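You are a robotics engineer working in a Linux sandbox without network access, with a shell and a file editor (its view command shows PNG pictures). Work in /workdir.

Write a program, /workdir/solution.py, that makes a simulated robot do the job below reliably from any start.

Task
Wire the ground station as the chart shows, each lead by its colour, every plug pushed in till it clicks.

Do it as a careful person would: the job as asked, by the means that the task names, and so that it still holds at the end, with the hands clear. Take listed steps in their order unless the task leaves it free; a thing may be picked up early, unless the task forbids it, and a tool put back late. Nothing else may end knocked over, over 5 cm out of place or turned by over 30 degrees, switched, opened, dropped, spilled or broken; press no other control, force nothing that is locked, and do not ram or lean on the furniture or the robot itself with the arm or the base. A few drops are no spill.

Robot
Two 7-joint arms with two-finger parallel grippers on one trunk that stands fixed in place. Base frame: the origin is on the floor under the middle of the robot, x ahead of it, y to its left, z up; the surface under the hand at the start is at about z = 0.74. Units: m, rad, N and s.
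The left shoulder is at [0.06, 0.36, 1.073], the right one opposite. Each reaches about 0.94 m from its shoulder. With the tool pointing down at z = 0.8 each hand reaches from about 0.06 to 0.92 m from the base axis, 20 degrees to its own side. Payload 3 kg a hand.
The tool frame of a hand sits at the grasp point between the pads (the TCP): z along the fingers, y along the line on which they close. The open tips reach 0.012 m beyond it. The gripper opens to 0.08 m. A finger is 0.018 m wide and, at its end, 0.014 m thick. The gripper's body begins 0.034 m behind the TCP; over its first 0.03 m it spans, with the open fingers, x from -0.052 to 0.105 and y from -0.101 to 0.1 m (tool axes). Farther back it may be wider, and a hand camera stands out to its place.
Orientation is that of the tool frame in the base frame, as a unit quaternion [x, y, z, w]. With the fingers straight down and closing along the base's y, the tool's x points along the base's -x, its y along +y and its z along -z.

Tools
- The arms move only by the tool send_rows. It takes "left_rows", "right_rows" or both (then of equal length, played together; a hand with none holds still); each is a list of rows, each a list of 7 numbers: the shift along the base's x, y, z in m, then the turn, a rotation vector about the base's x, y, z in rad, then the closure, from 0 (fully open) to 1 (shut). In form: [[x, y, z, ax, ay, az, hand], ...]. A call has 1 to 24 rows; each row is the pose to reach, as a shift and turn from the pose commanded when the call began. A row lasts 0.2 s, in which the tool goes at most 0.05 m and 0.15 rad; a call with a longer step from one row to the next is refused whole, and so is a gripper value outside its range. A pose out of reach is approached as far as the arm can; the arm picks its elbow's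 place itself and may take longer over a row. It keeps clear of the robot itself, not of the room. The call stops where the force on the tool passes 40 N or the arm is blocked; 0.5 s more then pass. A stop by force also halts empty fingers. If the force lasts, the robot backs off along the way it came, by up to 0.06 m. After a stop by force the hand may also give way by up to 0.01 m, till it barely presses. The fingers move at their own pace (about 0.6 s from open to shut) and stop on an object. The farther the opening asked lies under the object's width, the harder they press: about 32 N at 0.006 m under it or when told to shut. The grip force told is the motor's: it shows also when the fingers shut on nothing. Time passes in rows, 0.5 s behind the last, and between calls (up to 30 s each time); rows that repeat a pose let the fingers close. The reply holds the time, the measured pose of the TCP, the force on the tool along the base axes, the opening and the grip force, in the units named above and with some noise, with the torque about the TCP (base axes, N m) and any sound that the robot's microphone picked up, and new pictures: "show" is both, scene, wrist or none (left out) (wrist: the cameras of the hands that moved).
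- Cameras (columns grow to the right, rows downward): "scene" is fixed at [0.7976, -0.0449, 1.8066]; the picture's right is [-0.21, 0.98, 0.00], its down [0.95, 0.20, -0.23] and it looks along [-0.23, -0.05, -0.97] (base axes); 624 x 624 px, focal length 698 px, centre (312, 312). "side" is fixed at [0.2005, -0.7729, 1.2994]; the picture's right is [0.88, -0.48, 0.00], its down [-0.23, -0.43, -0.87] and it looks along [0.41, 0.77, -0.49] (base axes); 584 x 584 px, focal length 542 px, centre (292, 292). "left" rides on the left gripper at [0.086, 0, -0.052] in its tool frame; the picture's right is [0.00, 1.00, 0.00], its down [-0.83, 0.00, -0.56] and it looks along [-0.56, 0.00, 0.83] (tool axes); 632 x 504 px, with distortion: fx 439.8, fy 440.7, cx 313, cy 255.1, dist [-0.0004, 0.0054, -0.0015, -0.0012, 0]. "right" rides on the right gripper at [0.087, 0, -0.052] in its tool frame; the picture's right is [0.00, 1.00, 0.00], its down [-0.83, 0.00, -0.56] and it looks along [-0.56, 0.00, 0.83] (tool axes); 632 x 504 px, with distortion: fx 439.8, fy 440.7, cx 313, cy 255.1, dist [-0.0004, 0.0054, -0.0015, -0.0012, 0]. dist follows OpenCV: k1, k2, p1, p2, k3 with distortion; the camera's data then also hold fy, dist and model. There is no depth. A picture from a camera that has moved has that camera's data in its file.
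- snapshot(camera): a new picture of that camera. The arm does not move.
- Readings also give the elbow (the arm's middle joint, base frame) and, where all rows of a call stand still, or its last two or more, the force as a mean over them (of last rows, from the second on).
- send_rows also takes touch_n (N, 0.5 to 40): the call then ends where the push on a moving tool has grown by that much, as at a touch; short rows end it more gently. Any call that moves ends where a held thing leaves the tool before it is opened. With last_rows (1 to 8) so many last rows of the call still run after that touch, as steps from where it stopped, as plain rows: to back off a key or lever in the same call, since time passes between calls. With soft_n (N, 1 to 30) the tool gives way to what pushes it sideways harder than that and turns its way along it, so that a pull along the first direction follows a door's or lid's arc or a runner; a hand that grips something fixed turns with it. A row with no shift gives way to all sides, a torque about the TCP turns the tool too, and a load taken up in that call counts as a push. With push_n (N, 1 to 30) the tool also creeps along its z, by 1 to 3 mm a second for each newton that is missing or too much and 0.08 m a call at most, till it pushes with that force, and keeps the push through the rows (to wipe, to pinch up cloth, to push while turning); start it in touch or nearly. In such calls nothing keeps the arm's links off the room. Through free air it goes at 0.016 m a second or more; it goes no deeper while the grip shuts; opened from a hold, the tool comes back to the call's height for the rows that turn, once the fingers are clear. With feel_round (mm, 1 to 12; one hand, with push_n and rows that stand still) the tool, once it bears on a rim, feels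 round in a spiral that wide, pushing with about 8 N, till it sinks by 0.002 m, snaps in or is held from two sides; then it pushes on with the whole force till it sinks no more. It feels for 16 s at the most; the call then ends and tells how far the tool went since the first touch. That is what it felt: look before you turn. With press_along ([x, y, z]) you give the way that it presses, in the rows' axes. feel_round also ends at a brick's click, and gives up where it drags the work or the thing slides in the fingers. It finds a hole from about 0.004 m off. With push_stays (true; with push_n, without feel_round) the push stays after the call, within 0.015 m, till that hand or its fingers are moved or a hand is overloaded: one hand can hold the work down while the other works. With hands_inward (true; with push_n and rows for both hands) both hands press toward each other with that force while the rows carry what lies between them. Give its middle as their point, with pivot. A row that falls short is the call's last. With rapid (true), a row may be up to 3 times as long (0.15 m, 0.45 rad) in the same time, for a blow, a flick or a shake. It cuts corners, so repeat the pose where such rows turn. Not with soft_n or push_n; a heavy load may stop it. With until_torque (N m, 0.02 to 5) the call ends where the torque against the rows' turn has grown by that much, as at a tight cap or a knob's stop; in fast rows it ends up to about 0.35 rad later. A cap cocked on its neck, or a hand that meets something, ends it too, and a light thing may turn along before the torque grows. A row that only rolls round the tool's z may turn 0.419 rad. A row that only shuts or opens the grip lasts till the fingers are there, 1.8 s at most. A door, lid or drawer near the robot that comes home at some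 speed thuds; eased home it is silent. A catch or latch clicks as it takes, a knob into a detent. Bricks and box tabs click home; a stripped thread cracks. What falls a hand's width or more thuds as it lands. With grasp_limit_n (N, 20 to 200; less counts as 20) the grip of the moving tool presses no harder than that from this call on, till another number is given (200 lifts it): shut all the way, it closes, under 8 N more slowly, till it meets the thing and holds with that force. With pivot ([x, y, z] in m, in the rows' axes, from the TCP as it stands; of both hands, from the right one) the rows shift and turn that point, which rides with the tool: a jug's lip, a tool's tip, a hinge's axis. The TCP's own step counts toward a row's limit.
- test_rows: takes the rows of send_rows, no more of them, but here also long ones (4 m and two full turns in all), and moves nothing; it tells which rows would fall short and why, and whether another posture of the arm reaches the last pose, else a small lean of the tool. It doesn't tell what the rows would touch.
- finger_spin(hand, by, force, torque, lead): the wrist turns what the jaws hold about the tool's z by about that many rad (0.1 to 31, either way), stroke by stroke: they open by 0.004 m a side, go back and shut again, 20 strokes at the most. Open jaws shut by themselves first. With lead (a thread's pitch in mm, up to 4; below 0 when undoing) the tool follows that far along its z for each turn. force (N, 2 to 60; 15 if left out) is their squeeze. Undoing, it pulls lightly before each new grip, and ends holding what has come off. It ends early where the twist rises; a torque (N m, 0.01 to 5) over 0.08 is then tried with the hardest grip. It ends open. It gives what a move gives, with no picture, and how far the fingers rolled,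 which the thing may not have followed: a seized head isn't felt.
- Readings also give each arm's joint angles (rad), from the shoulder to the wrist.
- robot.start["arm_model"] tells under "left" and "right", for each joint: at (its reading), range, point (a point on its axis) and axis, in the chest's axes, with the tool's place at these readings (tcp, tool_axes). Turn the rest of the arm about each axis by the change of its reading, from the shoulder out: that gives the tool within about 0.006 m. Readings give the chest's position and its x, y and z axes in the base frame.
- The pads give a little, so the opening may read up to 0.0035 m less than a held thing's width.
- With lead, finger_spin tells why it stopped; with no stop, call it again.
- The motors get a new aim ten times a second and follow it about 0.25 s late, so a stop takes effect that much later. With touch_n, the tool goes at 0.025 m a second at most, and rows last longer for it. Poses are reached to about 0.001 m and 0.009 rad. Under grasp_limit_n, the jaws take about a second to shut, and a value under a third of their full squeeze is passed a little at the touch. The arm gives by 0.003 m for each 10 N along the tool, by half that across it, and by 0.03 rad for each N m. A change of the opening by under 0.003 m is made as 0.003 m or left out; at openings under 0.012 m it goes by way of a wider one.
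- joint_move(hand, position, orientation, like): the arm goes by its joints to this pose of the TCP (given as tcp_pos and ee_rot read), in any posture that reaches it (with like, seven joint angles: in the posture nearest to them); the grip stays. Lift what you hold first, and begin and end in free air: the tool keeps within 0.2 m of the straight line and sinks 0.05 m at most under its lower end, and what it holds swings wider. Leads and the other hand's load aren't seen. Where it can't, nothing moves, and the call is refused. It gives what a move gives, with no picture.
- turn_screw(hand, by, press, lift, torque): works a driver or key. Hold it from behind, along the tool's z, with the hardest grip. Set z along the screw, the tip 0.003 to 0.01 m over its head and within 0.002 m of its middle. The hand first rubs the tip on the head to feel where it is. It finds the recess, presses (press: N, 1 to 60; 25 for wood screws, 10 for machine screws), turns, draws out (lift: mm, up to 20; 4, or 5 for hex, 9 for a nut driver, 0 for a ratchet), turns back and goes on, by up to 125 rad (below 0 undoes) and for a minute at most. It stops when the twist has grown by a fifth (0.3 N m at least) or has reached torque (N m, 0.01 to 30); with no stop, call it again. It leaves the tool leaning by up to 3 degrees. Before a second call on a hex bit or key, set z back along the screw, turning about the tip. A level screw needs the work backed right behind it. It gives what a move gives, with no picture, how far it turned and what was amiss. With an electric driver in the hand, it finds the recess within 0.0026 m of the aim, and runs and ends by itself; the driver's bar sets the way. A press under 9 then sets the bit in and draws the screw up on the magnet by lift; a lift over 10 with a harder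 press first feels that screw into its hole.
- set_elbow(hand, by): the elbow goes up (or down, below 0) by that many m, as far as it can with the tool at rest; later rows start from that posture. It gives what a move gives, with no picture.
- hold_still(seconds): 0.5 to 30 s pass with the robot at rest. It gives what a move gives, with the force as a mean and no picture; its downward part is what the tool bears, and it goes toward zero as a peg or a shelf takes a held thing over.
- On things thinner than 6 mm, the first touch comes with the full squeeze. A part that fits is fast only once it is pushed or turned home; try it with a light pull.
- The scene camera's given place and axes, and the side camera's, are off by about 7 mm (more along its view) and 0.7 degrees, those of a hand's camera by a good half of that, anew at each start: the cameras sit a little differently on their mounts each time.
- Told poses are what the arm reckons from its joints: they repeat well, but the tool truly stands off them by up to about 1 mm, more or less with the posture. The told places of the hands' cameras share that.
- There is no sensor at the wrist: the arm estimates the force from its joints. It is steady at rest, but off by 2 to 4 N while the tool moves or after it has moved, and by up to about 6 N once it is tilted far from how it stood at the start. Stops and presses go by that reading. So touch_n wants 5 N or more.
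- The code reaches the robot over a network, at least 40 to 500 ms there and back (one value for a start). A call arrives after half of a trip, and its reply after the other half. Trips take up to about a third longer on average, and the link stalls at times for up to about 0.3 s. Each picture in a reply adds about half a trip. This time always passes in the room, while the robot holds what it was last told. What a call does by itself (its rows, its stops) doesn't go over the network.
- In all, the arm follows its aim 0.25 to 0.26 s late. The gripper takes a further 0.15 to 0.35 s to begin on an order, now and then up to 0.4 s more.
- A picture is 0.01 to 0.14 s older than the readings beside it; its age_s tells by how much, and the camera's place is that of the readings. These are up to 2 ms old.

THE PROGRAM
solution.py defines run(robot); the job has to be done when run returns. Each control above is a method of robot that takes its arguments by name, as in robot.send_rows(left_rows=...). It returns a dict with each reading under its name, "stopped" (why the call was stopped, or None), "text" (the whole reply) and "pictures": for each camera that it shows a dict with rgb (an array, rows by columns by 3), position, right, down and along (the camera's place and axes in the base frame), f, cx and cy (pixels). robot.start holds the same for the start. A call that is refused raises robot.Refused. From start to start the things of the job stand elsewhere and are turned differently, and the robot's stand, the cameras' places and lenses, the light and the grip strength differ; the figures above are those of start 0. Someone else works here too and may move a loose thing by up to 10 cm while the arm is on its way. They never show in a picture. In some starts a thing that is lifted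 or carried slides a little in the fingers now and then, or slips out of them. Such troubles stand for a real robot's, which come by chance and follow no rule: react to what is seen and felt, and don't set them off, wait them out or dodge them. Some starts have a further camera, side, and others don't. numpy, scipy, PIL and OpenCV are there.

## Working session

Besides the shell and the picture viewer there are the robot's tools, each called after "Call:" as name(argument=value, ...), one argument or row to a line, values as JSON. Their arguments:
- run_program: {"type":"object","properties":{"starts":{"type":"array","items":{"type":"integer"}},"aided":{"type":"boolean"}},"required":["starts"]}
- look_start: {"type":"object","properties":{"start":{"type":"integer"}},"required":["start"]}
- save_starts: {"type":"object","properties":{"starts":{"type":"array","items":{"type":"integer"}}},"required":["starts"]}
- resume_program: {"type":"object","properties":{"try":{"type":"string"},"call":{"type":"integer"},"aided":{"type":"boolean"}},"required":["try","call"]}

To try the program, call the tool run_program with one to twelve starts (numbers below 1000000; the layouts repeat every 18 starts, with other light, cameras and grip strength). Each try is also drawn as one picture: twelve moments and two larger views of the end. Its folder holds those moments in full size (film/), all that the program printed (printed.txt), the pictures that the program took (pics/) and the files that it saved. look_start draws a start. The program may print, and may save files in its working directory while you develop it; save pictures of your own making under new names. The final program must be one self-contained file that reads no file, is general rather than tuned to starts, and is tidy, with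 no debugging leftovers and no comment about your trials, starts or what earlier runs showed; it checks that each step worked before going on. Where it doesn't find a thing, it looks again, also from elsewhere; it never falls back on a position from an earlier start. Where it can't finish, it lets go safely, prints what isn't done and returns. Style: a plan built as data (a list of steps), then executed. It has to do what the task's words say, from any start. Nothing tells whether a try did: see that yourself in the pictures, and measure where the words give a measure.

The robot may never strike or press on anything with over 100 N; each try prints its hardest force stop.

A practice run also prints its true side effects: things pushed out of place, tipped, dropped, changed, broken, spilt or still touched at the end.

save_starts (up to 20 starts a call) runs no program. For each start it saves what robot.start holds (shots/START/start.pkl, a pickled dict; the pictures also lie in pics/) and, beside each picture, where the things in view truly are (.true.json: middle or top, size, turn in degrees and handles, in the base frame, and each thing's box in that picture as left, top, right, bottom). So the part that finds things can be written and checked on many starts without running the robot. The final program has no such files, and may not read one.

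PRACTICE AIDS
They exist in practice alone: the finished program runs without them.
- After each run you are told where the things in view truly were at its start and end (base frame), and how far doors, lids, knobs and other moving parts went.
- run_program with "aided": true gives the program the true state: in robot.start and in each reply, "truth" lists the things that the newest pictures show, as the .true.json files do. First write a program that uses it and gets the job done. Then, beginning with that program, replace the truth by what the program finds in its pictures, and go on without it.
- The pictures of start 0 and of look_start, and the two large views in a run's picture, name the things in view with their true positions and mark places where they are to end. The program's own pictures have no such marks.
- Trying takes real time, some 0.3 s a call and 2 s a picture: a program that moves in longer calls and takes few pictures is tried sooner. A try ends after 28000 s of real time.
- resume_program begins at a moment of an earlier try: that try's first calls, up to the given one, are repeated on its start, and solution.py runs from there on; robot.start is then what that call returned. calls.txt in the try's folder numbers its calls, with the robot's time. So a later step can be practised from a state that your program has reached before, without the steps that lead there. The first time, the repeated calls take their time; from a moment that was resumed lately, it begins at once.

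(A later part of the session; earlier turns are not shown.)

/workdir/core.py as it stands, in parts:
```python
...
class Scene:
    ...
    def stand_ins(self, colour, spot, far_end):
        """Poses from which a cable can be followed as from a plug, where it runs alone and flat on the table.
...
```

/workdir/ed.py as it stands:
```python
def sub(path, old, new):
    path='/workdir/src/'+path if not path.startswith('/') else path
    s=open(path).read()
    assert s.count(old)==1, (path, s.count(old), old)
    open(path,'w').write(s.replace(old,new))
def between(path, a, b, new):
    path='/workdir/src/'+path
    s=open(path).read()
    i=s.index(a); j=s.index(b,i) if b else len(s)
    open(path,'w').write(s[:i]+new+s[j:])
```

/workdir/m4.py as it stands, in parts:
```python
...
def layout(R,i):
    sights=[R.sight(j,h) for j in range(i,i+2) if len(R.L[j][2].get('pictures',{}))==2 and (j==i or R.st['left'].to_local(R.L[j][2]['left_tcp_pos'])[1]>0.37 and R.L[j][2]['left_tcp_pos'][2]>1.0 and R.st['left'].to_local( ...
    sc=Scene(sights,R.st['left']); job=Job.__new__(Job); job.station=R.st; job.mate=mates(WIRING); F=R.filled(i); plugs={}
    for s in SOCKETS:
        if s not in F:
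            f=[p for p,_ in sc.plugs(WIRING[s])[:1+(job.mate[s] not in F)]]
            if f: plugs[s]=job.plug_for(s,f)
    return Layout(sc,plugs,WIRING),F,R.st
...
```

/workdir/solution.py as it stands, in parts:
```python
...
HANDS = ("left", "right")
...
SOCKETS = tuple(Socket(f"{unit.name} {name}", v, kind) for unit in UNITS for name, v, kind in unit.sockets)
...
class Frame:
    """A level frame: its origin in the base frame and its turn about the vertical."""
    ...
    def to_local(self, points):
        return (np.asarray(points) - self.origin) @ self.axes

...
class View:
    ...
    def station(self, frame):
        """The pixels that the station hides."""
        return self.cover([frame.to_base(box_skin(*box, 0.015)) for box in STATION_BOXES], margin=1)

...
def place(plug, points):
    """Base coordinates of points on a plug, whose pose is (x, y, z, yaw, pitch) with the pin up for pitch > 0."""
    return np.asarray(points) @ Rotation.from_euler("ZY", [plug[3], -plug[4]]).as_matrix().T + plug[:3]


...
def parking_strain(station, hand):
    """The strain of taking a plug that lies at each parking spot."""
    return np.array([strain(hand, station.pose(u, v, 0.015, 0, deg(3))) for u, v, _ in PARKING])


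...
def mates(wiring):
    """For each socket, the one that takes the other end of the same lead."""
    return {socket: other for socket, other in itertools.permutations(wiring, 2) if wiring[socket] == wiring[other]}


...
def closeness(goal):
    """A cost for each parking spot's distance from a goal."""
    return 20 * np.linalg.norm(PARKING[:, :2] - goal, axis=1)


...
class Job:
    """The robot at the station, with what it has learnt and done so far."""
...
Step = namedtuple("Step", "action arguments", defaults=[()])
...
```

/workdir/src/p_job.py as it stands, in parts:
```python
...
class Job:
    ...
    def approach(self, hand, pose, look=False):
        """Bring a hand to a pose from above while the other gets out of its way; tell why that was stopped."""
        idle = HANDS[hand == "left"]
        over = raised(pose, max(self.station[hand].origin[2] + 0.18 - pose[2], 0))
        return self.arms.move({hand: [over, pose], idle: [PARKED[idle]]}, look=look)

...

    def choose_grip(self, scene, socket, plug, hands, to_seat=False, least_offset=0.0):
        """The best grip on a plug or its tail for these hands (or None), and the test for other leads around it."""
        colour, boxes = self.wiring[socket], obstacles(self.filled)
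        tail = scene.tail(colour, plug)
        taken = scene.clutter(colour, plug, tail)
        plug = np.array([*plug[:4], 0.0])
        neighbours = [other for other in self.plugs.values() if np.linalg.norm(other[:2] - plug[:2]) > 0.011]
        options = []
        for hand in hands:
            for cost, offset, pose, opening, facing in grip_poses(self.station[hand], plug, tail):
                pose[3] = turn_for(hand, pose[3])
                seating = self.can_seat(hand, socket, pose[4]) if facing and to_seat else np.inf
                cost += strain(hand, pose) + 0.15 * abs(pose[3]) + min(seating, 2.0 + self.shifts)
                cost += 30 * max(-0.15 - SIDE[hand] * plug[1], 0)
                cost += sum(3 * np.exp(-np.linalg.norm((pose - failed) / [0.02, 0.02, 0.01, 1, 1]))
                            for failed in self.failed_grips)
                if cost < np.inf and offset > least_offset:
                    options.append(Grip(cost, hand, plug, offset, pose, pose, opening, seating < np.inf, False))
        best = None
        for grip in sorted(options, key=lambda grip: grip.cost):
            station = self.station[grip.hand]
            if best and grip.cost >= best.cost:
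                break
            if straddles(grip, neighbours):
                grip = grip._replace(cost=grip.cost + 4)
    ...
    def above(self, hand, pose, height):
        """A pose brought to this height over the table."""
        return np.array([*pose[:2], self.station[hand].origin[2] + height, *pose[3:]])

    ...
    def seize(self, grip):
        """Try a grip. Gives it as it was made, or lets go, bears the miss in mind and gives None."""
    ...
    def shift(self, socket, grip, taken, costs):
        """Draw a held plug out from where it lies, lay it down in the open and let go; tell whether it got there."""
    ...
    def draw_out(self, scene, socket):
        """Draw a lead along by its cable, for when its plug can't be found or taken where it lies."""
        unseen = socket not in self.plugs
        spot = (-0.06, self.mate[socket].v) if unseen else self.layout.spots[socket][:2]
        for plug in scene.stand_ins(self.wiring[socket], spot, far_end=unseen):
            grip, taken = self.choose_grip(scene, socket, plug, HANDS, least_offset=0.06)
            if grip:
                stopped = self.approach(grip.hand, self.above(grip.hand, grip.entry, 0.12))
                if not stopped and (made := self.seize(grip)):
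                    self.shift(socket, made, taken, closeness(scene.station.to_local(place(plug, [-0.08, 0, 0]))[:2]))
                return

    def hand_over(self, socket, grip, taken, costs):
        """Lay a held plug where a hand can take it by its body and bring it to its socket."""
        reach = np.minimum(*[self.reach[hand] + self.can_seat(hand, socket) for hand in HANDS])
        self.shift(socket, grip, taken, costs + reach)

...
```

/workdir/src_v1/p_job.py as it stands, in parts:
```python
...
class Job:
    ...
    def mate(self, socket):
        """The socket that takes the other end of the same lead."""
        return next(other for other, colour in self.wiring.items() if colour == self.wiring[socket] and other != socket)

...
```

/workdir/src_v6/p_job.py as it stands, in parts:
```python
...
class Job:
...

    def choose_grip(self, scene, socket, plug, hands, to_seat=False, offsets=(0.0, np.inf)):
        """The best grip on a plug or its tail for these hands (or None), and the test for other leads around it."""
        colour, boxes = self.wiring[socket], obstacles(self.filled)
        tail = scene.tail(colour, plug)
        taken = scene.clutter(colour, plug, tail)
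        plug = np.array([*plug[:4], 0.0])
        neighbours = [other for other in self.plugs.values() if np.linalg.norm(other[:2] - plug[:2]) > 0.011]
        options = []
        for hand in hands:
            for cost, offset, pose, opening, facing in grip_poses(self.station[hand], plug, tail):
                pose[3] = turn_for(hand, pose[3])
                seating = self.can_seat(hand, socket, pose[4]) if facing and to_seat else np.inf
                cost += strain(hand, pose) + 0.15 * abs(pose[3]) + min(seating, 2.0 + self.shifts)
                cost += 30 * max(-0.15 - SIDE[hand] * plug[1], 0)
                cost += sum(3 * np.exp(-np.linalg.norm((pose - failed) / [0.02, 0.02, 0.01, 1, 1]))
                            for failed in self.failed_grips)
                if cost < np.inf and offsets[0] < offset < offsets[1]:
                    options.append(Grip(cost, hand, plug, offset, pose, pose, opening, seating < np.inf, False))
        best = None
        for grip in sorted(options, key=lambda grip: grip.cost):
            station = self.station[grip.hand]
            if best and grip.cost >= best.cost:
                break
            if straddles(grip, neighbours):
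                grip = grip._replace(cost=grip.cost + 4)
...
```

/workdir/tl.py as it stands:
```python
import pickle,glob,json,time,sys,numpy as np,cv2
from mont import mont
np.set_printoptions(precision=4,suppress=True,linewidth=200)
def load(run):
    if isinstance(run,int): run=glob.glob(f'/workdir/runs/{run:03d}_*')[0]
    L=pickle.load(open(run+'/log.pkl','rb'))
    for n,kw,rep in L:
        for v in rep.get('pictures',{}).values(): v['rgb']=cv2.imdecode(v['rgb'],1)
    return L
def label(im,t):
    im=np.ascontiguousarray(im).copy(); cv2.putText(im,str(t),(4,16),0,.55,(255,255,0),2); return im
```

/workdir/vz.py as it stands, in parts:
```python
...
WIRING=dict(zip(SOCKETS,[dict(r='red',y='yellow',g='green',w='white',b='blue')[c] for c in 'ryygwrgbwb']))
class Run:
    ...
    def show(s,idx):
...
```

```bash
cd /workdir && cat src/e_leads.py src/scramble.py src/inject.py src/dev.py
```

```text
# ---------------------------------------------------------------- leads

class Sight:
    """A view, with the pixels that each lead takes up and those where no loose lead could be seen."""

    def __init__(self, view, station, filled):
        self.view, self.station, self.found = view, station, {}
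        image = view.balanced()
        hsv = cv2.cvtColor(image, cv2.COLOR_RGB2HSV)
        pixels = np.stack(np.meshgrid(*map(np.arange, image.shape[1::-1])), -1)
        spots = station.to_local(view.on_level(pixels, station.origin[2]))[..., :2]
        seated = [place(seat(station, socket), 1.25 * part) for socket in filled for part in PLUG_PARTS[:2]]
        self.hidden = (view.fingers(margin=2) | ((spots < TABLE[0]) | (spots > TABLE[1])).any(axis=2)
                       | view.station(station) | view.cover(seated, margin=1))
        self.masks = {colour: half_level(np.ptp(image, axis=2) * hue_mask(hsv, hue, span, 0.3), 0.07, 0.5)
                      for colour, (hue, span) in HUES.items()}
        level, pale = image.min(axis=2), hsv[..., 1] < 0.22
        table = backdrop(level, pale & ~self.hidden & ~view.fingers(margin=10))
        self.masks["white"] = half_level((level / table - 1) * pale, 0.18, 0.3)
        self.leads = np.any(list(self.masks.values()), axis=0) & ~self.hidden
        self.pieces = {colour: stretches(mask & ~self.hidden) for colour, mask in self.masks.items()}

    def plugs(self, colour):
        if colour not in self.found:
            self.found[colour] = find_plugs(self, colour, self.station)
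        return self.found[colour]

    def crossings(self, upper, lower):
        """The pixels at which one lead cuts another in two."""
        over = cv2.dilate((self.pieces[upper] > 0).astype(np.uint8), np.ones((9, 9), np.uint8))
        touching = self.pieces[lower] * over
        stubs = [np.argwhere(touching == number)[:, ::-1] for number in np.unique(touching) if number]
        for one, other in itertools.combinations(stubs, 2):
            gaps = distance_matrix(one, other)
            i, j = np.unravel_index(gaps.argmin(), gaps.shape)
            if gaps[i, j] < 45 and read(over, np.linspace(one[i], other[j], 12)).mean() > 0.9:
                yield (one[i] + other[j]) / 2

    def evidence(self, colour):
        """Per pixel: 1 where this lead shows, -1 where the bare table does, else 0."""
        return np.where(self.hidden, 0, np.where(self.masks[colour], 1, self.leads - 1.0)).astype(np.float32)


def stretches(mask):
    """A picture in which each sizeable part of a mask has a number of its own, and the rest is 0."""
    _, labels, stats, _ = cv2.connectedComponentsWithStats(mask.astype(np.uint8))
    return np.where(stats[labels, cv2.CC_STAT_AREA] > 40, labels, 0)


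def backdrop(level, usable):
    """The usual level around each pixel, from the usable pixels alone."""
    small, weight = level[::4, ::4], usable[::4, ::4].astype(np.float32) + 1e-4
    filling = cv2.GaussianBlur(small * weight, (0, 0), 10) / cv2.GaussianBlur(weight, (0, 0), 10)
    median = cv2.medianBlur(np.clip(255 * np.where(weight > 0.5, small, filling), 1, 255).astype(np.uint8), 41)
    return cv2.resize(median.astype(np.float32) / 255, level.shape[::-1])


def half_level(strength, least, share):
    """The pixels of a blurred patch that reach about half of its strength."""
    strength = strength.astype(np.float32)
    return (strength > least) & (strength > share * cv2.dilate(strength, np.ones((7, 7), np.uint8)))


def place(plug, points):
    """Base coordinates of points on a plug, whose pose is (x, y, z, yaw, pitch) with the pin up for pitch > 0."""
    return np.asarray(points) @ Rotation.from_euler("ZY", [plug[3], -plug[4]]).as_matrix().T + plug[:3]


def plug_parts():
    """The body, the boot and the cable's first stretch, each as the points that span it."""
    rounding, turns = 0.0025, np.arange(16) * np.pi / 8
    a, b = grid(turns[:5], turns[:5]).T
    corner = (np.array([PLUG_HALF_LENGTH, PLUG_HALF_WIDTH, PLUG_HALF_WIDTH])
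              + rounding * (np.column_stack([np.sin(a), np.cos(a) * np.cos(b), np.cos(a) * np.sin(b)]) - 1))
    body = (corner * grid(*[[-1, 1]] * 3)[:, None]).reshape(-1, 3)

    def ring(x, radius):
        return np.column_stack([np.full(16, x), radius * np.cos(turns), radius * np.sin(turns)])

    return (body, np.vstack([ring(-PLUG_HALF_LENGTH, 0.0047), ring(BOOT_END, 0.0031)]),
            np.vstack([ring(BOOT_END, CABLE_RADIUS), ring(BOOT_END - 0.012, CABLE_RADIUS)]))


PLUG_PARTS = plug_parts()


def plug_outline(view, plug):
    """The points of body and boot that make the plug's outline in a view."""
    solids = [place(plug, part) for part in PLUG_PARTS]
    outline = []
    for index, count in enumerate((90, 60)):
        pixels = view.project(solids[index]).astype(np.float32)
        loop = cv2.convexHull(pixels, returnPoints=False)[:, 0]
        loop = np.append(loop, loop[0])
        run = np.append(0, np.cumsum(np.linalg.norm(np.diff(pixels[loop], axis=0), axis=1)))
        points = np.column_stack([np.interp(np.linspace(0, run[-1], count), run, coordinate)
                                  for coordinate in PLUG_PARTS[index][loop].T])
        inner = view.sample(view.cover(solids[:index] + solids[index + 1:]), place(plug, points))
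        outline.append(points[inner < 0.5])
    return np.vstack(outline)


def fit_plug(sight, colour, guess, spread):
    """The plug's pose near a guess, and the share of its outline that the picture bears out."""
    view, own = sight.view, sight.masks[colour].astype(np.uint8)
    depth = cv2.distanceTransform(own, cv2.DIST_L2, 5) - cv2.distanceTransform(1 - own, cv2.DIST_L2, 5) + 0.5 - own
    depth = cv2.GaussianBlur(depth.astype(np.float32), (0, 0), 0.8)
    doubtful = cv2.dilate((sight.leads & (own == 0)).astype(np.uint8), np.ones((5, 5), np.uint8))
    millimetre = 0.001 * view.focal[0] / np.linalg.norm(guess[:3] - view.position)
    # The sixth unknown is the width that blur adds to the outline.
    steps = np.diag(np.append(np.array([0.0003, 0.0003, 0.0003, 0.02, 0.02]) / spread, 1.0))
    change = np.zeros(6)

    def misses(change):
        return view.sample(depth, place(guess + spread * change[:5], points), outside=-20) - 0.3 * change[5]

    def residuals(change):
        miss = misses(change) / (0.5 + tolerance * millimetre)
        return np.append(0.8 * np.sign(miss) * np.sqrt(np.log1p(miss ** 2)), change)

    def slopes(change):
        return np.column_stack([(residuals(change + step) - residuals(change - step)) / (2 * step.max())
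                                for step in steps])

    for tolerance in (1.5, 0.6, 0.2):
        plug = guess + spread * change[:5]
        outline = plug_outline(view, plug)
        points = outline[view.sample(doubtful, place(plug, outline), outside=1) == 0]
        if len(points) < 20:
            return plug, 0.0
        change = least_squares(residuals, change, slopes, max_nfev=10).x
    close = np.abs(misses(change)) < 0.8 + 0.3 * millimetre
    return guess + spread * change[:5], close.sum() / (0.5 * (len(points) + len(outline)))


# How far a plug is likely to be from a first guess: flat on the table, and propped up by a cable.
LYING = np.array([0.01, 0.01, 0.001, 0.3, 0.04])
PROPPED = np.array([0.015, 0.015, 0.015, 0.3, 0.3])
# Points on a plug and around it, with what it counts for that they show its colour.
PLUG_PATTERN = ((grid(np.linspace(-0.010, 0.010, 6), [-0.0045, -0.003, 0.003, 0.0045], [0.0]), 1.0),
                (grid(np.linspace(-0.042, -0.016, 10), [0.0], [-0.001]), 0.5),
                (grid(np.linspace(-0.012, 0.012, 6), [-0.0125, 0.0125], [0.0]), -0.4),
                (grid(np.linspace(-0.040, -0.022, 5), [-0.008, 0.008], [0.0]), -0.3),
                (grid(np.linspace(0.021, 0.033, 4), [-0.005, -0.002, 0.002, 0.005], [0.0]), -0.4))


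def find_plugs(sight, colour, station):
    """The loose plugs of a colour in a sight, each with a measure of how sure it is."""
    view, evidence = sight.view, sight.evidence(colour)
    own = np.maximum(evidence, 0)
    spots = grid(*[np.arange(*ends, 0.002) for ends in TABLE.T], [PLUG_HALF_WIDTH])
    spots = station.to_base(spots[(spots[:, 0] < -PLUG_HALF_WIDTH) | (np.abs(spots[:, 1]) > STATION_BOXES[0, 1, 1])])
    spots = spots[view.sample(evidence, spots, outside=-1) > -0.5]
    if len(spots):
        spots = spots[view.sample(own, spots[:, None] + grid(*[[-0.004, 0, 0.004]] * 2, [0])).mean(axis=1) > 0.4]
    if not len(spots):
        return []
    yaws = deg(np.arange(-180, 180, 10))
    scores = np.zeros((len(spots), len(yaws)))
    for points, weight in PLUG_PATTERN:
        turned = np.array([place(np.array([0, 0, 0, yaw, 0]), points) for yaw in yaws])
        scores += weight * view.sample(evidence if weight > 0 else 2 * own, spots[:, None, None] + turned).mean(axis=2)
    found = []
    while scores.max() > 0.6 and len(found) < 5:
        spot, yaw = np.unravel_index(scores.argmax(), scores.shape)
        plug, seen = fit_plug(sight, colour, np.array([*spots[spot], yaws[yaw], 0.0]), LYING)
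        found.append((plug, seen * scores.max() / 1.5))
        for along in (0.004, -0.006, -0.016):
            scores[np.linalg.norm(spots - place(plug, [along, 0, 0]), axis=1) < 0.009] = -1
        scores[np.linalg.norm(spots - spots[spot], axis=1) < 0.006] = -1
    return distinct([(plug, sure) for plug, sure in found if sure > 0.3])


def distinct(found):
    """The surest of each group of findings that lie in one place, the surest first."""
    kept = []
    for plug, sure in sorted(found, key=lambda finding: -finding[1]):
        if all(np.linalg.norm(plug[:2] - other[:2]) > 0.011 for other, _ in kept):
            kept.append((plug, sure))
    return kept


class Scene:
    """What several sights show of the leads. Where they differ, the first is believed."""

    def __init__(self, sights, station):
        self.sights, self.station = sights, station

    def plugs(self, colour):
        return distinct([finding for sight in self.sights for finding in sight.plugs(colour)])

    def course(self, colour):
        """Points along a lead, as (u, v)."""
        points = [sight.view.on_level(np.argwhere(sight.pieces[colour])[:, ::-1], self.station.origin[2] + 0.003)
                  for sight in self.sights]
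        return np.unique(np.round(self.station.to_local(np.vstack(points))[:, :2] / 0.006), axis=0) * 0.006

    def stand_ins(self, colour, spot, far_end):
        """Poses from which a cable can be followed as from a plug, where it runs alone and flat on the table.

        They face the end of the lead that lies at a spot (u, v), or its far end, and begin nearest to that end.
        """
        course = self.course(colour)
        if not len(course):
            return
        gaps = distance_matrix(course, course)
        run = dijkstra(gaps * (1 + (gaps / 0.02) ** 2), indices=cKDTree(course).query(spot)[1]) * (1 - 2 * far_end)
        for near in gaps[np.argsort(run)[::4]] < 0.02:
            middle = course[near].mean(axis=0)
            width, length = np.linalg.eigvalsh((course[near] - middle).T @ (course[near] - middle))
            if near.sum() > 4 and width < 0.12 * length:
                u, v = -run[near] @ (course[near] - middle)
                yield moved(self.station.pose(*middle, PLUG_HALF_WIDTH, np.arctan2(v, u)), -BOOT_END)

    def crossings(self, upper, lower):
        """The places where one lead lies on another, as (u, v)."""
        return [self.station.to_local(sight.view.on_level(pixel, self.station.origin[2] + 0.005))[:2]
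                for sight in self.sights for pixel in sight.crossings(upper, lower)]

    def tail(self, colour, plug):
        """The cable behind a plug, for as far as it can be followed, as poses that face the plug."""
        images = [(sight.view, sight.evidence(colour), sight.hidden) for sight in self.sights[::-1]]
        stride, bends = 0.008, grid(np.linspace(-0.3, 0.3, 9), np.linspace(-0.16, 0.16, 9))
        poses = [np.array([*place(plug, [BOOT_END, 0, 0])[:2], self.station.origin[2] + 0.003, plug[3], 0.0])]
        while len(poses) < 26:
            yaws = poses[-1][3] + bends[:, :1] + bends[:, 1:] * np.arange(8)
            ways = np.stack([np.cos(yaws), np.sin(yaws), 0 * yaws], -1)
            line = poses[-1][:3] - stride / 2 * np.cumsum(ways, axis=1)
            points = line + np.array([-0.0012, 0, 0.0012])[:, None, None, None] * np.cross(UP, ways)
            support = np.zeros(points.shape[:-1])
            for view, evidence, hidden in images:
                support = np.where(view.sample(hidden, points, outside=1) > 0, support, view.sample(evidence, points))
            score = support.mean(axis=0) @ np.linspace(1.5, 0.5, 8) / 8 - np.abs(bends) @ [0.3, 0.6]
            best = score.argmax()
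            if score[best] < -0.15:
                break
            poses.append(np.array([*line[best, 1], yaws[best, 2], 0.0]))
        return poses[1:]

    def clutter(self, colour, plug, tail):
        """A test that tells of points whether every sight has a lead there, other than this plug and its tail."""
        stretch = grid([-0.006, 0.010], [-0.003, 0.003], [-0.002, 0.005])
        own = [place(plug, 1.1 * part) for part in PLUG_PARTS] + [place(pose, stretch) for pose in tail]
        images = []
        for sight in self.sights:
            others = sight.leads & ~(sight.view.cover(own, margin=3) & sight.masks[colour])
            others = cv2.morphologyEx(others.astype(np.uint8), cv2.MORPH_OPEN, np.ones((2, 2), np.uint8))
            images.append((sight.view, np.where(sight.hidden, 0.5, cv2.dilate(others, np.ones((3, 3), np.uint8)))
                           .astype(np.float32)))

        def taken(points):
            seen = np.array([view.sample(image, points, outside=0.5) for view, image in images])
            return (seen.min(axis=0) > 0.45) & (seen.max(axis=0) > 0.55)

        return taken


# throwaway: shuffle some leads with the robot before the job starts
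_chart = Job.study_chart
def _scramble(job):
    _chart(job)
    rng = np.random.default_rng(int(abs(job.arms.robot.start["left_tcp_pos"][0]) * 1e4) + int(np.asarray(job.arms.robot.start["pictures"]["left"]["rgb"]).sum()) % 9973)
    arms = job.arms
    for colour in rng.permutation(COLOURS)[:4]:
        ends = [s for s in SOCKETS if job.wiring[s] == colour]
        job.survey(COLOURS)
        if not all(s in job.layout.spots for s in ends): continue
        spots = np.array([job.layout.spots[s] for s in ends]); mid = spots[:, :2].mean(axis=0)
        for _ in range(200):
            yaw = rng.uniform(-1, 1) * deg(38); c = np.array([rng.uniform(-0.15, -0.06), mid[1] + rng.uniform(-0.09, 0.09)])
            goals = [c + s * 0.045 * np.array([-np.sin(yaw), np.cos(yaw)]) for s in (1, -1)]
            if max(g[0] for g in goals) < -0.055 and max(abs(g[1]) for g in goals) < 0.42 and abs(yaw - spots[:, 2].mean()) < deg(50): break
        order = [0, 1] if c[1] > mid[1] else [1, 0]
        print("SCRAMBLE", colour, mid, c, np.degrees(yaw).round())
        for k in order:
            try: hold = job.fetch(ends[k], False)
            except Trouble: continue
            if not hold: continue
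            grip = hold[0]; hand = grip.hand; st = job.station[hand]
            turn = wrap(st.yaw + yaw - grip.plug[3]) if grip.offset < 0.04 else 0.0
            pose = grip.pose + [0, 0, 0, turn, 0]
            pose[:2] = st.to_base([*goals[k], 0])[:2] + Frame(np.zeros(3), turn).to_base(grip.pose[:3] - grip.plug[:3])[:2]
            while clearance(st, obstacles(set()), pose) < 0.004: pose[0] -= 0.005
            if strain(hand, pose) < np.inf:
                arms.feel(hand, [raised(arms.pose[hand], 0.035), raised(pose, 0.035), raised(pose, 0.008)])
            job.let_go(hand, grip.opening, wary=False)
    job.failed_grips.clear(); job.shifts = job.misses = 0
    print("SCRAMBLED")
Job.study_chart = _scramble


_carry, _press = Job.carry, Job.press
_state = {}
def _rng(job):
    if "rng" not in _state:
        _state.update(rng=np.random.default_rng(int(abs(sum(job.arms.robot.start["left_tcp_pos"])) * 1e4)), drops=0, pulled=False)
    return _state["rng"]
def carry(self, socket, grip):
    rng = _rng(self)
    if _state["drops"] < 3 and rng.random() < 0.3:
        _state["drops"] += 1
        hand, station = grip.hand, self.station[grip.hand]
        ready = self.ready_pose(socket, grip)
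        up = self.above(hand, self.arms.pose[hand], self.CLEAR_HEIGHT)
        back = up - [*(max(station.to_local(up[:3])[0] + 0.06, 0) * heading(station.yaw)), 0, 0]
        path = self.arms.spread(hand, [up, back, self.above(hand, ready, self.CLEAR_HEIGHT), ready], 0.06)
        n = int(rng.uniform(0.15, 1.0) * len(path))
        self.arms.feel(hand, path[:n + 1])
        self.arms.grip(hand, 0.022); self.arms.grip(hand, 0.0)
        print("   DROPPED at", _fmt(self, self.arms.pose[hand]), self.arms.opening(hand))
        return False
    return _carry(self, socket, grip)
def press(self, socket):
    rng = _rng(self)
    if not _state["pulled"]:
        _state["pulled"] = True
        s = SOCKETS[rng.integers(10)]
        hand = min(HANDS, key=lambda hand: self.can_seat(hand, s))
        plug = seat(self.station[hand], s)
        pose = raised(moved(plug, -0.002), 0.0085) + [0, 0, 0, 0, deg(3)]
        self.approach(hand, self.above(hand, pose, 0.12))
        self.take(Grip(0.0, hand, plug, 0.002, pose, raised(pose, 0.012), GRIP_OPENING, True, False))
        self.arms.move({hand: [moved(pose, -rng.uniform(0.016, 0.03))]}, speed=0.03)
        self.let_go(hand, wary=False)
        print("   PULLED", _fmt(self, s))
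    return _press(self, socket)
Job.carry, Job.press = carry, press



import sys, pickle as _pickle, time as _time, builtins as _b, traceback as _tb
_real_run = run
class _Logged:
    def __init__(s, robot):
        s._r = robot; s.start = robot.start; s.Refused = robot.Refused
        s.log = [("start", {}, s.pack(robot.start))]
    def pack(s, rep):
        rep = dict(rep)
        if "pictures" in rep:
            rep["pictures"] = {c: {**v, "rgb": cv2.imencode(".png", np.asarray(v["rgb"]))[1]} for c, v in rep["pictures"].items()}
        return rep
    def __getattr__(s, name):
        f = getattr(s._r, name)
        def call(**kw):
            rep = f(**kw)
            s.log.append((name, kw, s.pack(rep)))
            if rep.get("stopped") or rep.get("heard"):
                print("   <", str(rep.get("stopped"))[:150], rep.get("heard"))
            for h in HANDS:
                if np.linalg.norm(rep.get(h + "_force", 0)) > 26: print("   F", h, rep[h + "_force"])
            return rep
        return call
_events = []
def _fmt(job, x):
    st = job.station.get("left")
    if isinstance(x, Socket): return f"#{SOCKETS.index(x)}{job.wiring.get(x, '')}"
    if isinstance(x, Grip): return f"G({x.cost:.1f} {x.hand} {_fmt(job, x.pose)} off{x.offset*1000:.0f} {'D' if x.direct else 'shift'}{' crowded' if x.crowded else ''}{' side' if np.linalg.norm((x.entry - x.pose)[:2]) > 0.01 else ''})"
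    if isinstance(x, dict): return " ".join(_fmt(job, k) + _fmt(job, v) for k, v in x.items())
    if isinstance(x, np.ndarray) and x.shape == (5,):
        l = st.to_local(x[:3]) * 1000
        return f"[{l[0]:.1f} {l[1]:.1f} {l[2]:.1f} {np.degrees(x[3]):.0f}° {np.degrees(x[4]):.1f}°]"
    if isinstance(x, (tuple, list, set, frozenset)): return "(" + " ".join(filter(None, (_fmt(job, y) for y in x))) + ")"
    if isinstance(x, Scene) or callable(x) or isinstance(x, np.ndarray): return ""
    if isinstance(x, float): return f"{x:.4f}"
    return str(x)
def _wrap(name, r):
    f = getattr(Job, name)
    def g(job, *a, **k):
        c0 = len(r.log)
        if name in ("wire", "lay_aside", "press"): print(name.upper().replace("LAY_ASIDE", "DRAW_BACK"), *[np.round(x, 2) for x in a[1:]], _fmt(job, a[0]))
        out = f(job, *a, **k)
        if name == "survey": out_, out = out, dict(job.plugs)
        if name not in ("wire", "lay_aside", "press"): print(" ", name, "->", _fmt(job, out))
        plain = lambda xs: [tuple(x) if isinstance(x, (Grip, Socket)) else {SOCKETS.index(k): v for k, v in x.items()} if isinstance(x, dict) else [SOCKETS.index(k) for k in x] if isinstance(x, (set, frozenset, list)) and all(isinstance(k, Socket) for k in x) else x for x in xs if not (isinstance(x, Scene) or callable(x))]
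        _events.append((name, c0, len(r.log), plain(a), plain(out if type(out) is tuple else [out]),
                        {h: (job.arms.mount[h], job.station[h].origin, job.station[h].yaw) for h in job.station}, [SOCKETS.index(s) for s in job.filled]))
        return out_ if name == "survey" else out
    setattr(Job, name, g)
def run(robot):
    r = _Logged(robot)
    out = open("trace.txt", "w")
    lines = []
    def p(*a, **k):
        _b.print(f"[{len(r.log)-1} {r.log[-1][2].get('time_s')}]", *a, file=out, flush=True)
        lines.append(" ".join(map(str, a)))
    globals()["print"] = p
    np.set_printoptions(precision=4, suppress=True, linewidth=200)
    for name in _TRACED:
        if hasattr(Job, name): _wrap(name, r)
    t = _time.time()
    try:
        _real_run(r)
    except BaseException:
        p(_tb.format_exc()); raise
    finally:
        _pickle.dump(r.log, open("log.pkl", "wb")); _pickle.dump(_events, open("events.pkl", "wb"))
        _b.print(f"real {_time.time()-t:.0f}s cpu {_time.process_time():.0f}s;", lines[-1][:200] if lines else "", "| robot", r.log[-1][2].get("time_s"))
_TRACED = "draw_out wire lay_aside press survey choose_grip look_closely take free_spot shift carry measure_held put_back push_home inspect".split()
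_fit = fit_raised_plug
def fit_raised_plug(view, colour, guess, spread):
    p, s = _fit(view, colour, guess, spread)
    if spread is HELD: print("    held", ((p - guess) * [1e3, 1e3, 1e3, 57, 57]).round(1), round(s, 3))
    if spread is SEATED:
        f = sys._getframe(1).f_locals
        print("INSPECT", SOCKETS.index(f["socket"]), f["socket"] in f["self"].filled, round(s, 3), ((p - guess) * [1e3, 1e3, 1e3, 57, 57]).round(1))
    return p, s
_plan = make_plan
def make_plan(job, failures):
    plan = _plan(job, failures)
    print("PLAN", " ".join(a[0] + ">" + b[0] for a, b in job.layout.stacked), "|", " ".join(s.action[0].replace("w", "").replace("l", "d") + (_fmt(job, s.arguments[0])[1:3] if s.arguments else "") for s in plan if s != LOOK and s.action != "press"))
    return plan
```

```bash
cd /workdir && python3 - <<'E'
from ed import *
sub('p_job.py','def choose_grip(self, scene, socket, plug, hands, to_seat=False, least_offset=0.0):','def choose_grip(self, scene, socket, plug, hands, to_seat=False, offsets=(0.0, np.inf)):')
sub('p_job.py','if cost < np.inf and offset > least_offset:','if cost < np.inf and offsets[0] < offset < offsets[1]:')
sub('p_job.py','grip, taken = self.choose_grip(scene, socket, plug, HANDS, least_offset=0.06)','grip, taken = self.choose_grip(scene, socket, plug, HANDS, offsets=(0.06, 0.10))')
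E
cat build.sh; ./build.sh dev && python3 m9.py; cp final_v1.py solution.py
```

```text
#!/bin/bash
# usage: build.sh [dev|final] [main file]
cd /workdir
cat src/[a-y]_*.py ${2:-src/z_main.py} > core.py
if [ "$1" = final ]; then cp core.py solution.py; else cat core.py src/dev.py > solution.py; fi
python3 -c "import ast;ast.parse(open('/workdir/solution.py').read())"
024_start216 227 4 right 11.8 0.096 [-268. -194.   13.] [-275. -261.   13.]
  0.7 s
024_start216 227 8 right 11.8 0.096 [-264. -198.   13.] [-286. -328.   13.]
  0.7 s
024_start216 475 4 right 5.2 0.064 [-259. -176.   13.] [-305. -229.   13.]
  21.5 s
022_start7525 84 7 left 5.3 0.064 [-128.  -80.   13.] [-113. -144.   13.]
  0.1 s
024_start233 244 7 right 5.2 0.064 [-114.   23.   13.] [-181.   31.   13.]
  0.1 s
018_start114 146 8 right 5.1 0.064 [-190. -200.   13.] [-262. -180.   13.]
  0.1 s
```

View /workdir/v/w.png

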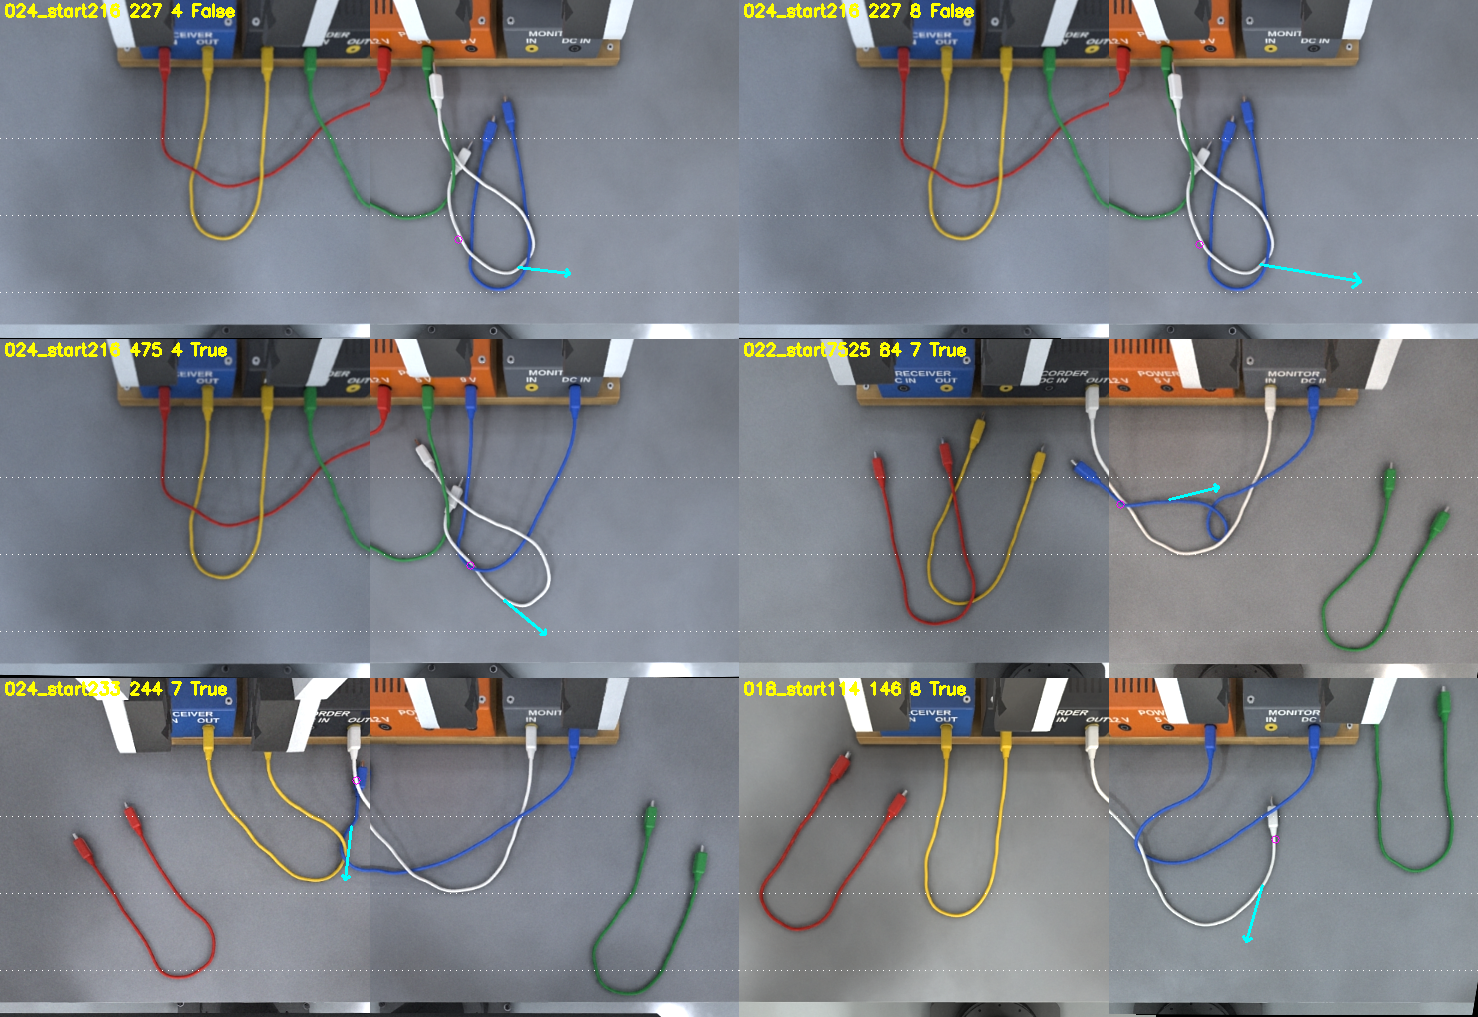

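```bash
cd /workdir && python3 - <<'E'
from ed import *
between('p_job.py','    def draw_out(self','    def hand_over(self','''    def draw_out(self, scene, socket):
        """Draw a lead along by its cable, for when its plug can't be found or taken where it lies."""
        unseen = socket not in self.plugs
        spot = (-0.06, self.mate[socket].v) if unseen else self.layout.spots[socket][:2]
        options = []
        for rank, plug in zip(range(12), scene.stand_ins(self.wiring[socket], spot, far_end=unseen)):
            grip, taken = self.choose_grip(scene, socket, plug, HANDS, offsets=(0.06, 0.10))
            if grip:
                options.append((grip.cost + 0.4 * rank, grip, taken))
        if options:
            _, grip, taken = min(options, key=lambda option: option[0])
            goal = scene.station.to_local(place(grip.plug, [-0.08, 0, 0]))[:2]
            if not self.approach(grip.hand, self.above(grip.hand, grip.entry, 0.12)) and (made := self.seize(grip)):
                self.shift(socket, made, taken, closeness(goal))

''')
E
sed -n '/def draw_out/,/def stages/p' src/p_job.py; ./build.sh dev && python3 m9.py; cp final_v1.py solution.py; ls runs 2>/dev/null | tail -3; cat vz.py | head -60
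```

```text
    def draw_out(self, scene, socket):
        """Draw a lead along by its cable, for when its plug can't be found or taken where it lies."""
        unseen = socket not in self.plugs
        spot = (-0.06, self.mate[socket].v) if unseen else self.layout.spots[socket][:2]
        options = []
        for rank, plug in zip(range(12), scene.stand_ins(self.wiring[socket], spot, far_end=unseen)):
            grip, taken = self.choose_grip(scene, socket, plug, HANDS, offsets=(0.06, 0.10))
            if grip:
                options.append((grip.cost + 0.4 * rank, grip, taken))
        if options:
            _, grip, taken = min(options, key=lambda option: option[0])
            goal = scene.station.to_local(place(grip.plug, [-0.08, 0, 0]))[:2]
            if not self.approach(grip.hand, self.above(grip.hand, grip.entry, 0.12)) and (made := self.seize(grip)):
                self.shift(socket, made, taken, closeness(goal))

    def hand_over(self, socket, grip, taken, costs):
        """Lay a held plug where a hand can take it by its body and bring it to its socket."""
        reach = np.minimum(*[self.reach[hand] + self.can_seat(hand, socket) for hand in HANDS])
        self.shift(socket, grip, taken, costs + reach)

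    def stages(self):
024_start216 227 4 right 11.8 0.096 [-268. -194.   13.] [-275. -261.   13.]
  6.9 s
024_start216 227 8 right 11.8 0.096 [-264. -198.   13.] [-286. -328.   13.]
  7.0 s
024_start216 475 4 right 5.2 0.064 [-259. -176.   13.] [-305. -229.   13.]
  23.8 s
022_start7525 84 7 left 5.3 0.064 [-128.  -80.   13.] [-113. -144.   13.]
  7.6 s
024_start233 244 7 right 5.2 0.064 [-114.   23.   13.] [-181.   31.   13.]
  1.0 s
018_start114 146 8 right 5.1 0.064 [-190. -200.   13.] [-262. -180.   13.]
  0.6 s
024_start226
024_start228
024_start233
from tl import *
from core import *
def overlay(S,c,plugs,centre=None,half=None,zoom=None,size=400):
    v=S.view
    if centre is None: centre=v.project(plugs[0][:3])
    if half is None: half=int(0.035*440/np.linalg.norm(plugs[0][:3]-v.position))
    z=size/(2*half)
    M=np.array([[-z,0,size/2+z*centre[0]],[0,-z,size/2+z*centre[1]]])
    im=cv2.warpAffine(v.rgb,M,(size,size),flags=cv2.INTER_CUBIC)
    m=cv2.warpAffine(S.masks[c].astype(np.uint8),M,(size,size),flags=cv2.INTER_NEAREST)
    im[cv2.morphologyEx(m,cv2.MORPH_GRADIENT,np.ones((2,2),np.uint8))>0]=(0,255,255)
    for p in plugs:
        for q in v.project(place(p,plug_outline(v,p))):
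            cv2.circle(im,tuple(np.round(M@np.r_[q,1]).astype(int).tolist()),1,(255,0,255),-1)
    return im
WIRING=dict(zip(SOCKETS,[dict(r='red',y='yellow',g='green',w='white',b='blue')[c] for c in 'ryygwrgbwb']))
class Run:
    def __init__(s,d):
        if not d.startswith('/'): d=glob.glob(f'/workdir/runs/{d}')[0]
        s.d=d; s.L=pickle.load(open(d+'/log.pkl','rb')); s.E=pickle.load(open(d+'/events.pkl','rb'))
        s.cal=s.E[-1][5]; s.st={h:Frame(c[1],c[2]) for h,c in s.cal.items()}
    def rep(s,i):
        r=dict(s.L[i][2]); r['pictures']={k:{**v,'rgb':cv2.imdecode(v['rgb'],1)} for k,v in r.get('pictures',{}).items()}; return r
    def view(s,i,h=None):
        r=s.rep(i); h=h or [k for k in r['pictures'] if k in HANDS][0]
        return View(r,h,s.cal[h][0])
    def filled(s,i):
        e=[e for e in s.E if e[2]<=i+1]; return [SOCKETS[k] for k in e[-1][6]] if e else []
    def sight(s,i,h=None):
        v=s.view(i,h); return Sight(v,s.st[v.hand],s.filled(i))
    def truth(s,i,c):
        out=[]
        for t in s.L[i][2].get('truth',[]):
            if t['name']==c+' plug':
                yaw=np.radians(t['yaw']+90); p=np.array(t['centre'])
                out.append(np.r_[p+heading(yaw)*(0.024-t['size'][2]/2),yaw,np.radians(90-t['tilt'])])
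        return out
    def pics(s,idx,path='v/w.png',nc=3,scale=1):
        ims=[]
        for i in idx:
            for h,p in s.rep(i)['pictures'].items():
                im=p['rgb'][::-1,::-1] if h in HANDS else p['rgb']
                ims.append(label(cv2.resize(im,None,fx=scale,fy=scale,interpolation=cv2.INTER_AREA),f'{i} {h}'))
        mont(ims,nc,path)
    def show(s,idx):
        for i in idx:
            n,kw,r=s.L[i]
            hs=[h for h in HANDS if h+'_rows' in kw] or ([kw['hand']] if 'hand' in kw else [])
            print(i,n,{k:(len(v) if 'rows' in k else v) for k,v in kw.items()},r.get('time_s'),(r.get('stopped') or '')[:90],r.get('heard') or '')
            for h in hs:
                R=Rotation.from_quat(r[h+'_ee_rot']).as_matrix(); yaw=np.arctan2(-R[0,1],R[1,1]); pitch=np.arctan2(R[:,2]@heading(yaw),-R[2,2])
                print('    ',h,(s.st[h].to_local(r[h+'_tcp_pos'])*1000).round(1),np.degrees([yaw,pitch]).round(1),'last row',np.round(kw.get(h+'_rows',[[0]])[-1],4),'F',r[h+'_force'],'w',r[h+'_width'],'q',r[h+'_joint angles'])
            extra=[k for k in r if k not in s.L[0][2] and not k.endswith('mean force') and 'allow' not in k and k not in('truth','heard')]
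            if extra: print('    ',{k:r[k] for k in extra})
            odd=[l for l in r['text'].split('\n') if l.split(':')[0] not in r and 'allow' not in l]
            if odd: print('    TEXT',odd)
```

```bash
cd /workdir && python3 tr.py 024_start216:180:520 | cut -c1-190 | head -90
```

```text
== 024_start216
    [184 555.3] Step lay_aside failed: the white plug couldn't be laid aside
    [188 567.5] PLAN g>w b>w w>b | d8w 9b 7b 8w 4w i
    [188 567.5] DRAW_BACK [-0.1 -0.44] #8white
    [192 580.0] choose_grip -> (None)
    [193 587.0] look_closely -> (None)
    [193 587.0] choose_grip -> (None)
    [197 598.8] choose_grip -> (None)
    [198 605.5] look_closely -> (None)
    [198 605.5] choose_grip -> (None)
    [202 618.1] choose_grip -> (None)
    [203 625.4] look_closely -> (None)
    [203 625.4] choose_grip -> (None)
    [203 625.4] Step lay_aside failed: the white plug couldn't be laid aside
    [207 637.8] PLAN g>w b>w w>b | d8w 8w 4w d9b 7b 9b i
    [207 637.8] DRAW_BACK [-0.1 -0.44] #8white
    [211 650.0] choose_grip -> (None)
    [212 656.8] look_closely -> (None)
    [212 656.8] choose_grip -> (None)
    [216 669.7] choose_grip -> (None)
    [217 676.6] look_closely -> (None)
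    [217 676.6] choose_grip -> (None)
    [221 689.6] choose_grip -> (None)
    [222 696.6] look_closely -> (None)
    [222 696.6] choose_grip -> (None)
    [222 696.6] Step lay_aside failed: the white plug couldn't be laid aside
    [226 708.9] PLAN g>w b>w w>b | 4w 8w d9b 7b 9b i
    [226 708.9] WIRE #4white
    [230 721.8] choose_grip -> (None)
    [231 729.6] look_closely -> (None)
    [231 729.6] choose_grip -> (None)
    [235 742.3] choose_grip -> (None)
    [236 750.4] look_closely -> (None)
    [236 750.4] choose_grip -> (None)
    [240 763.1] choose_grip -> (None)
    [241 770.2] look_closely -> (None)
    [241 770.2] choose_grip -> (None)
    [245 782.4] choose_grip -> (None)
    [246 789.5] look_closely -> (None)
    [246 789.5] choose_grip -> (None)
    [250 802.3] choose_grip -> (None)
    [251 809.3] look_closely -> (None)
    [251 809.3] choose_grip -> (None)
    [255 822.5] choose_grip -> (None)
    [256 829.4] look_closely -> (None)
    [256 829.4] choose_grip -> (None)
    [256 829.4] Step wire failed: the white plug didn't go into RECORDER OUT
    [260 841.8] PLAN g>w b>w w>b | 4w 8w d9b 7b 9b i
    [260 841.8] WIRE #4white
    [264 855.7] choose_grip -> (None)
    [265 862.8] look_closely -> (None)
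    [265 862.8] choose_grip -> (None)
    [269 875.7] choose_grip -> (None)
    [270 883.4] look_closely -> (None)
    [270 883.4] choose_grip -> (None)
    [274 896.4] choose_grip -> (None)
    [275 903.5] look_closely -> (None)
    [275 903.5] choose_grip -> (None)
    [279 917.0] choose_grip -> (None)
    [280 924.0] look_closely -> (None)
    [280 924.0] choose_grip -> (None)
    [284 936.3] choose_grip -> (None)
    [285 943.3] look_closely -> (None)
    [285 943.3] choose_grip -> (None)
    [289 956.2] choose_grip -> (None)
    [290 963.8] look_closely -> (None)
    [290 963.8] choose_grip -> (None)
    [290 963.8] Step wire failed: the white plug didn't go into RECORDER OUT
    [294 976.1] PLAN g>w b>w w>b | 4w 8w d9b 7b 9b i
    [294 976.1] WIRE #4white
    [298 988.6] choose_grip -> (None)
    [299 995.6] look_closely -> (None)
    [299 995.6] choose_grip -> (None)
    [303 1009.5] choose_grip -> (None)
    [304 1017.2] look_closely -> (None)
    [304 1017.2] choose_grip -> (None)
    [308 1030.7] choose_grip -> (None)
    [309 1037.7] look_closely -> (None)
    [309 1037.7] choose_grip -> (None)
    [313 1051.4] choose_grip -> (None)
    [314 1058.3] look_closely -> (None)
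    [314 1058.3] choose_grip -> (None)
    [318 1071.9] choose_grip -> (None)
    [319 1078.6] look_closely -> (None)
    [319 1078.6] choose_grip -> (None)
    [323 1091.8] choose_grip -> (None)
    [324 1098.7] look_closely -> (None)
    [324 1098.7] choose_grip -> (None)
    [324 1098.7] Step wire failed: the white plug didn't go into RECORDER OUT
    [328 1111.6] PLAN g>w b>w w>b | 8w d9b 7b 9b i
```

```bash
cd /workdir && cat > mkresume.py <<'E'
import sys
from vz import *
R=Run(sys.argv[1]); call=int(sys.argv[2])
cal={h:(c[0].tolist(),c[1].tolist(),float(c[2])) for h,c in R.cal.items()}
filled=[SOCKETS.index(s) for s in R.filled(call)]
q={h:list(R.L[0][2][h+'_joint angles']) for h in HANDS}
open('solution.py','a').write(f'''

def _known(job):
    for h,(m,o,y) in {cal!r}.items():
        job.arms.mount[h], job.station[h] = np.array(m), Frame(np.array(o), y)
        job.reach[h] = parking_strain(job.station[h], h)
        job.arms.robot.start[h+"_joint angles"] = {q!r}[h]
    job.wiring = dict(zip(SOCKETS, {[WIRING[s] for s in SOCKETS]!r})); job.mate = mates(job.wiring)
    job.filled = {{SOCKETS[k] for k in {filled!r}}}
Job.known = _known
SETTING_UP = (Step("known"),)
''')
print(filled); R.show([call-1,call,call+1])
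E
./build.sh dev && python3 mkresume.py 024_start216 188; head -3 runs/024_start216/calls.txt; sed -n 185,192p runs/024_start216/calls.txt | cut -c1-200
```

```text
[3, 2, 0, 1, 6, 5]
187 send_rows {'show': 'wrist', 'left_rows': 10, 'right_rows': 10} 564.6  
     left [-130.4  310.   240.4] [  0.2 -17.9] last row [-0.07   -0.07   -0.06    0.0001  0.1396 -0.      0.7   ] F [0.5, 1.0, -0.8] w 0.0235 q [0.016, 0.3, 0.147, 1.869, 0.003, 1.285, 0.166]
     right [-129.7  -69.9  239.5] [ -0.2 -18.1] last row [-0.0699  0.31   -0.06    0.      0.1396 -0.      0.7   ] F [-1.4, -0.2, 2.1] w 0.0236 q [0.525, 0.433, -0.161, 1.674, 0.183, 1.34, 0.304]
188 send_rows {'show': 'wrist', 'left_rows': 7, 'right_rows': 7} 567.5  
     left [-130.1   69.2  240.8] [  0.3 -17.9] last row [-0.0001 -0.24    0.      0.      0.      0.      0.7   ] F [0.9, 0.8, -1.0] w 0.0235 q [0.29, 0.552, 0.265, 1.506, 0.021, 1.37, 0.534]
     right [-129.7 -309.7  239.9] [  0.1 -17.9] last row [-0.0001 -0.24    0.      0.      0.      0.      0.7   ] F [0.1, -0.7, 1.5] w 0.0236 q [0.286, 0.295, -0.295, 1.89, 0.086, 1.286, -0.047]
189 send_rows {'show': 'wrist', 'left_rows': 6, 'right_rows': 6} 571.1  
     left [-165.   210.   360.5] [  0.1 -21.9] last row [-0.0349  0.14    0.12    0.      0.0698 -0.      0.7   ] F [0.1, 0.5, -1.1] w 0.0235 q [0.119, 0.222, 0.216, 1.667, 0.073, 1.62, 0.332]
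     right [-164.9 -210.2  359.4] [  0.  -22.1] last row [-0.035   0.1     0.12    0.      0.0698  0.      0.7   ] F [0.2, -0.4, 0.7] w 0.0236 q [0.382, 0.162, -0.216, 1.747, 0.094, 1.618, 0.148]
1 1.4 s send_rows
2 3.6 s send_rows
3 5.5 s send_rows
185 558.6 s send_rows
186 561.3 s send_rows
187 564.6 s send_rows
188 567.5 s send_rows
189 571.1 s send_rows
190 573.9 s send_rows
191 577.1 s send_rows
192 580.0 s send_rows
```

Call:
resume_program(
  try="024_start216",
  call=188,
  aided=true,
)

```text
start 216: the program ran to its end; ended at 1391 s after 307 calls; force stops 0; side effects: none; picture: runs/025_start216/film.png
truly, at the start (base frame, m): yellow lead middle [0.43, 0.052, 0.742]; yellow plug middle [0.567, 0.075, 0.746], turned -99.0 degrees; yellow plug middle [0.552, -0.013, 0.746], turned -99.0 degrees; green lead middle [0.496, -0.379, 0.744]; green plug middle [0.595, -0.285, 0.746], turned -66.0 degrees; green plug middle [0.632, -0.368, 0.746], turned -66.0 degrees; white lead middle [0.525, -0.306, 0.743]; white plug middle [0.603, -0.185, 0.746], turned -53.0 degrees; white plug middle [0.661, -0.275, 0.746], turned -58.0 degrees; red lead middle [0.576, 0.157, 0.743]; red plug middle [0.697, 0.201, 0.746], turned -81.0 degrees; red plug middle [0.711, 0.112, 0.746], turned -81.0 degrees; blue lead middle [0.541, -0.202, 0.744]; blue plug middle [0.658, -0.123, 0.746], turned -76.0 degrees; blue plug middle [0.672, -0.217, 0.746], turned -69.0 degrees
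truly, at the end (base frame, m): yellow lead middle [0.599, 0.142, 0.761]; yellow plug middle [0.728, 0.169, 0.782], turned -90.0 degrees; yellow plug middle [0.728, 0.097, 0.782], turned -90.0 degrees; green lead middle [0.604, -0.054, 0.759]; green plug middle [0.726, 0.045, 0.782], turned -90.0 degrees; green plug middle [0.726, -0.127, 0.782], turned -90.0 degrees; white lead middle [0.687, -0.174, 0.781]; white plug middle [0.728, -0.252, 0.782], turned -90.0 degrees; white plug middle [0.728, -0.007, 0.782], turned -90.0 degrees; red lead middle [0.634, 0.099, 0.768]; red plug middle [0.726, 0.221, 0.782], turned -90.0 degrees; red plug middle [0.726, -0.075, 0.782], turned -90.0 degrees; blue lead middle [0.639, -0.247, 0.771]; blue plug middle [0.726, -0.179, 0.781], turned -90.0 degrees; blue plug middle [0.726, -0.304, 0.782], turned -90.0 degrees
real 772s cpu 60s; All plugs are in. | robot 1390.5
```

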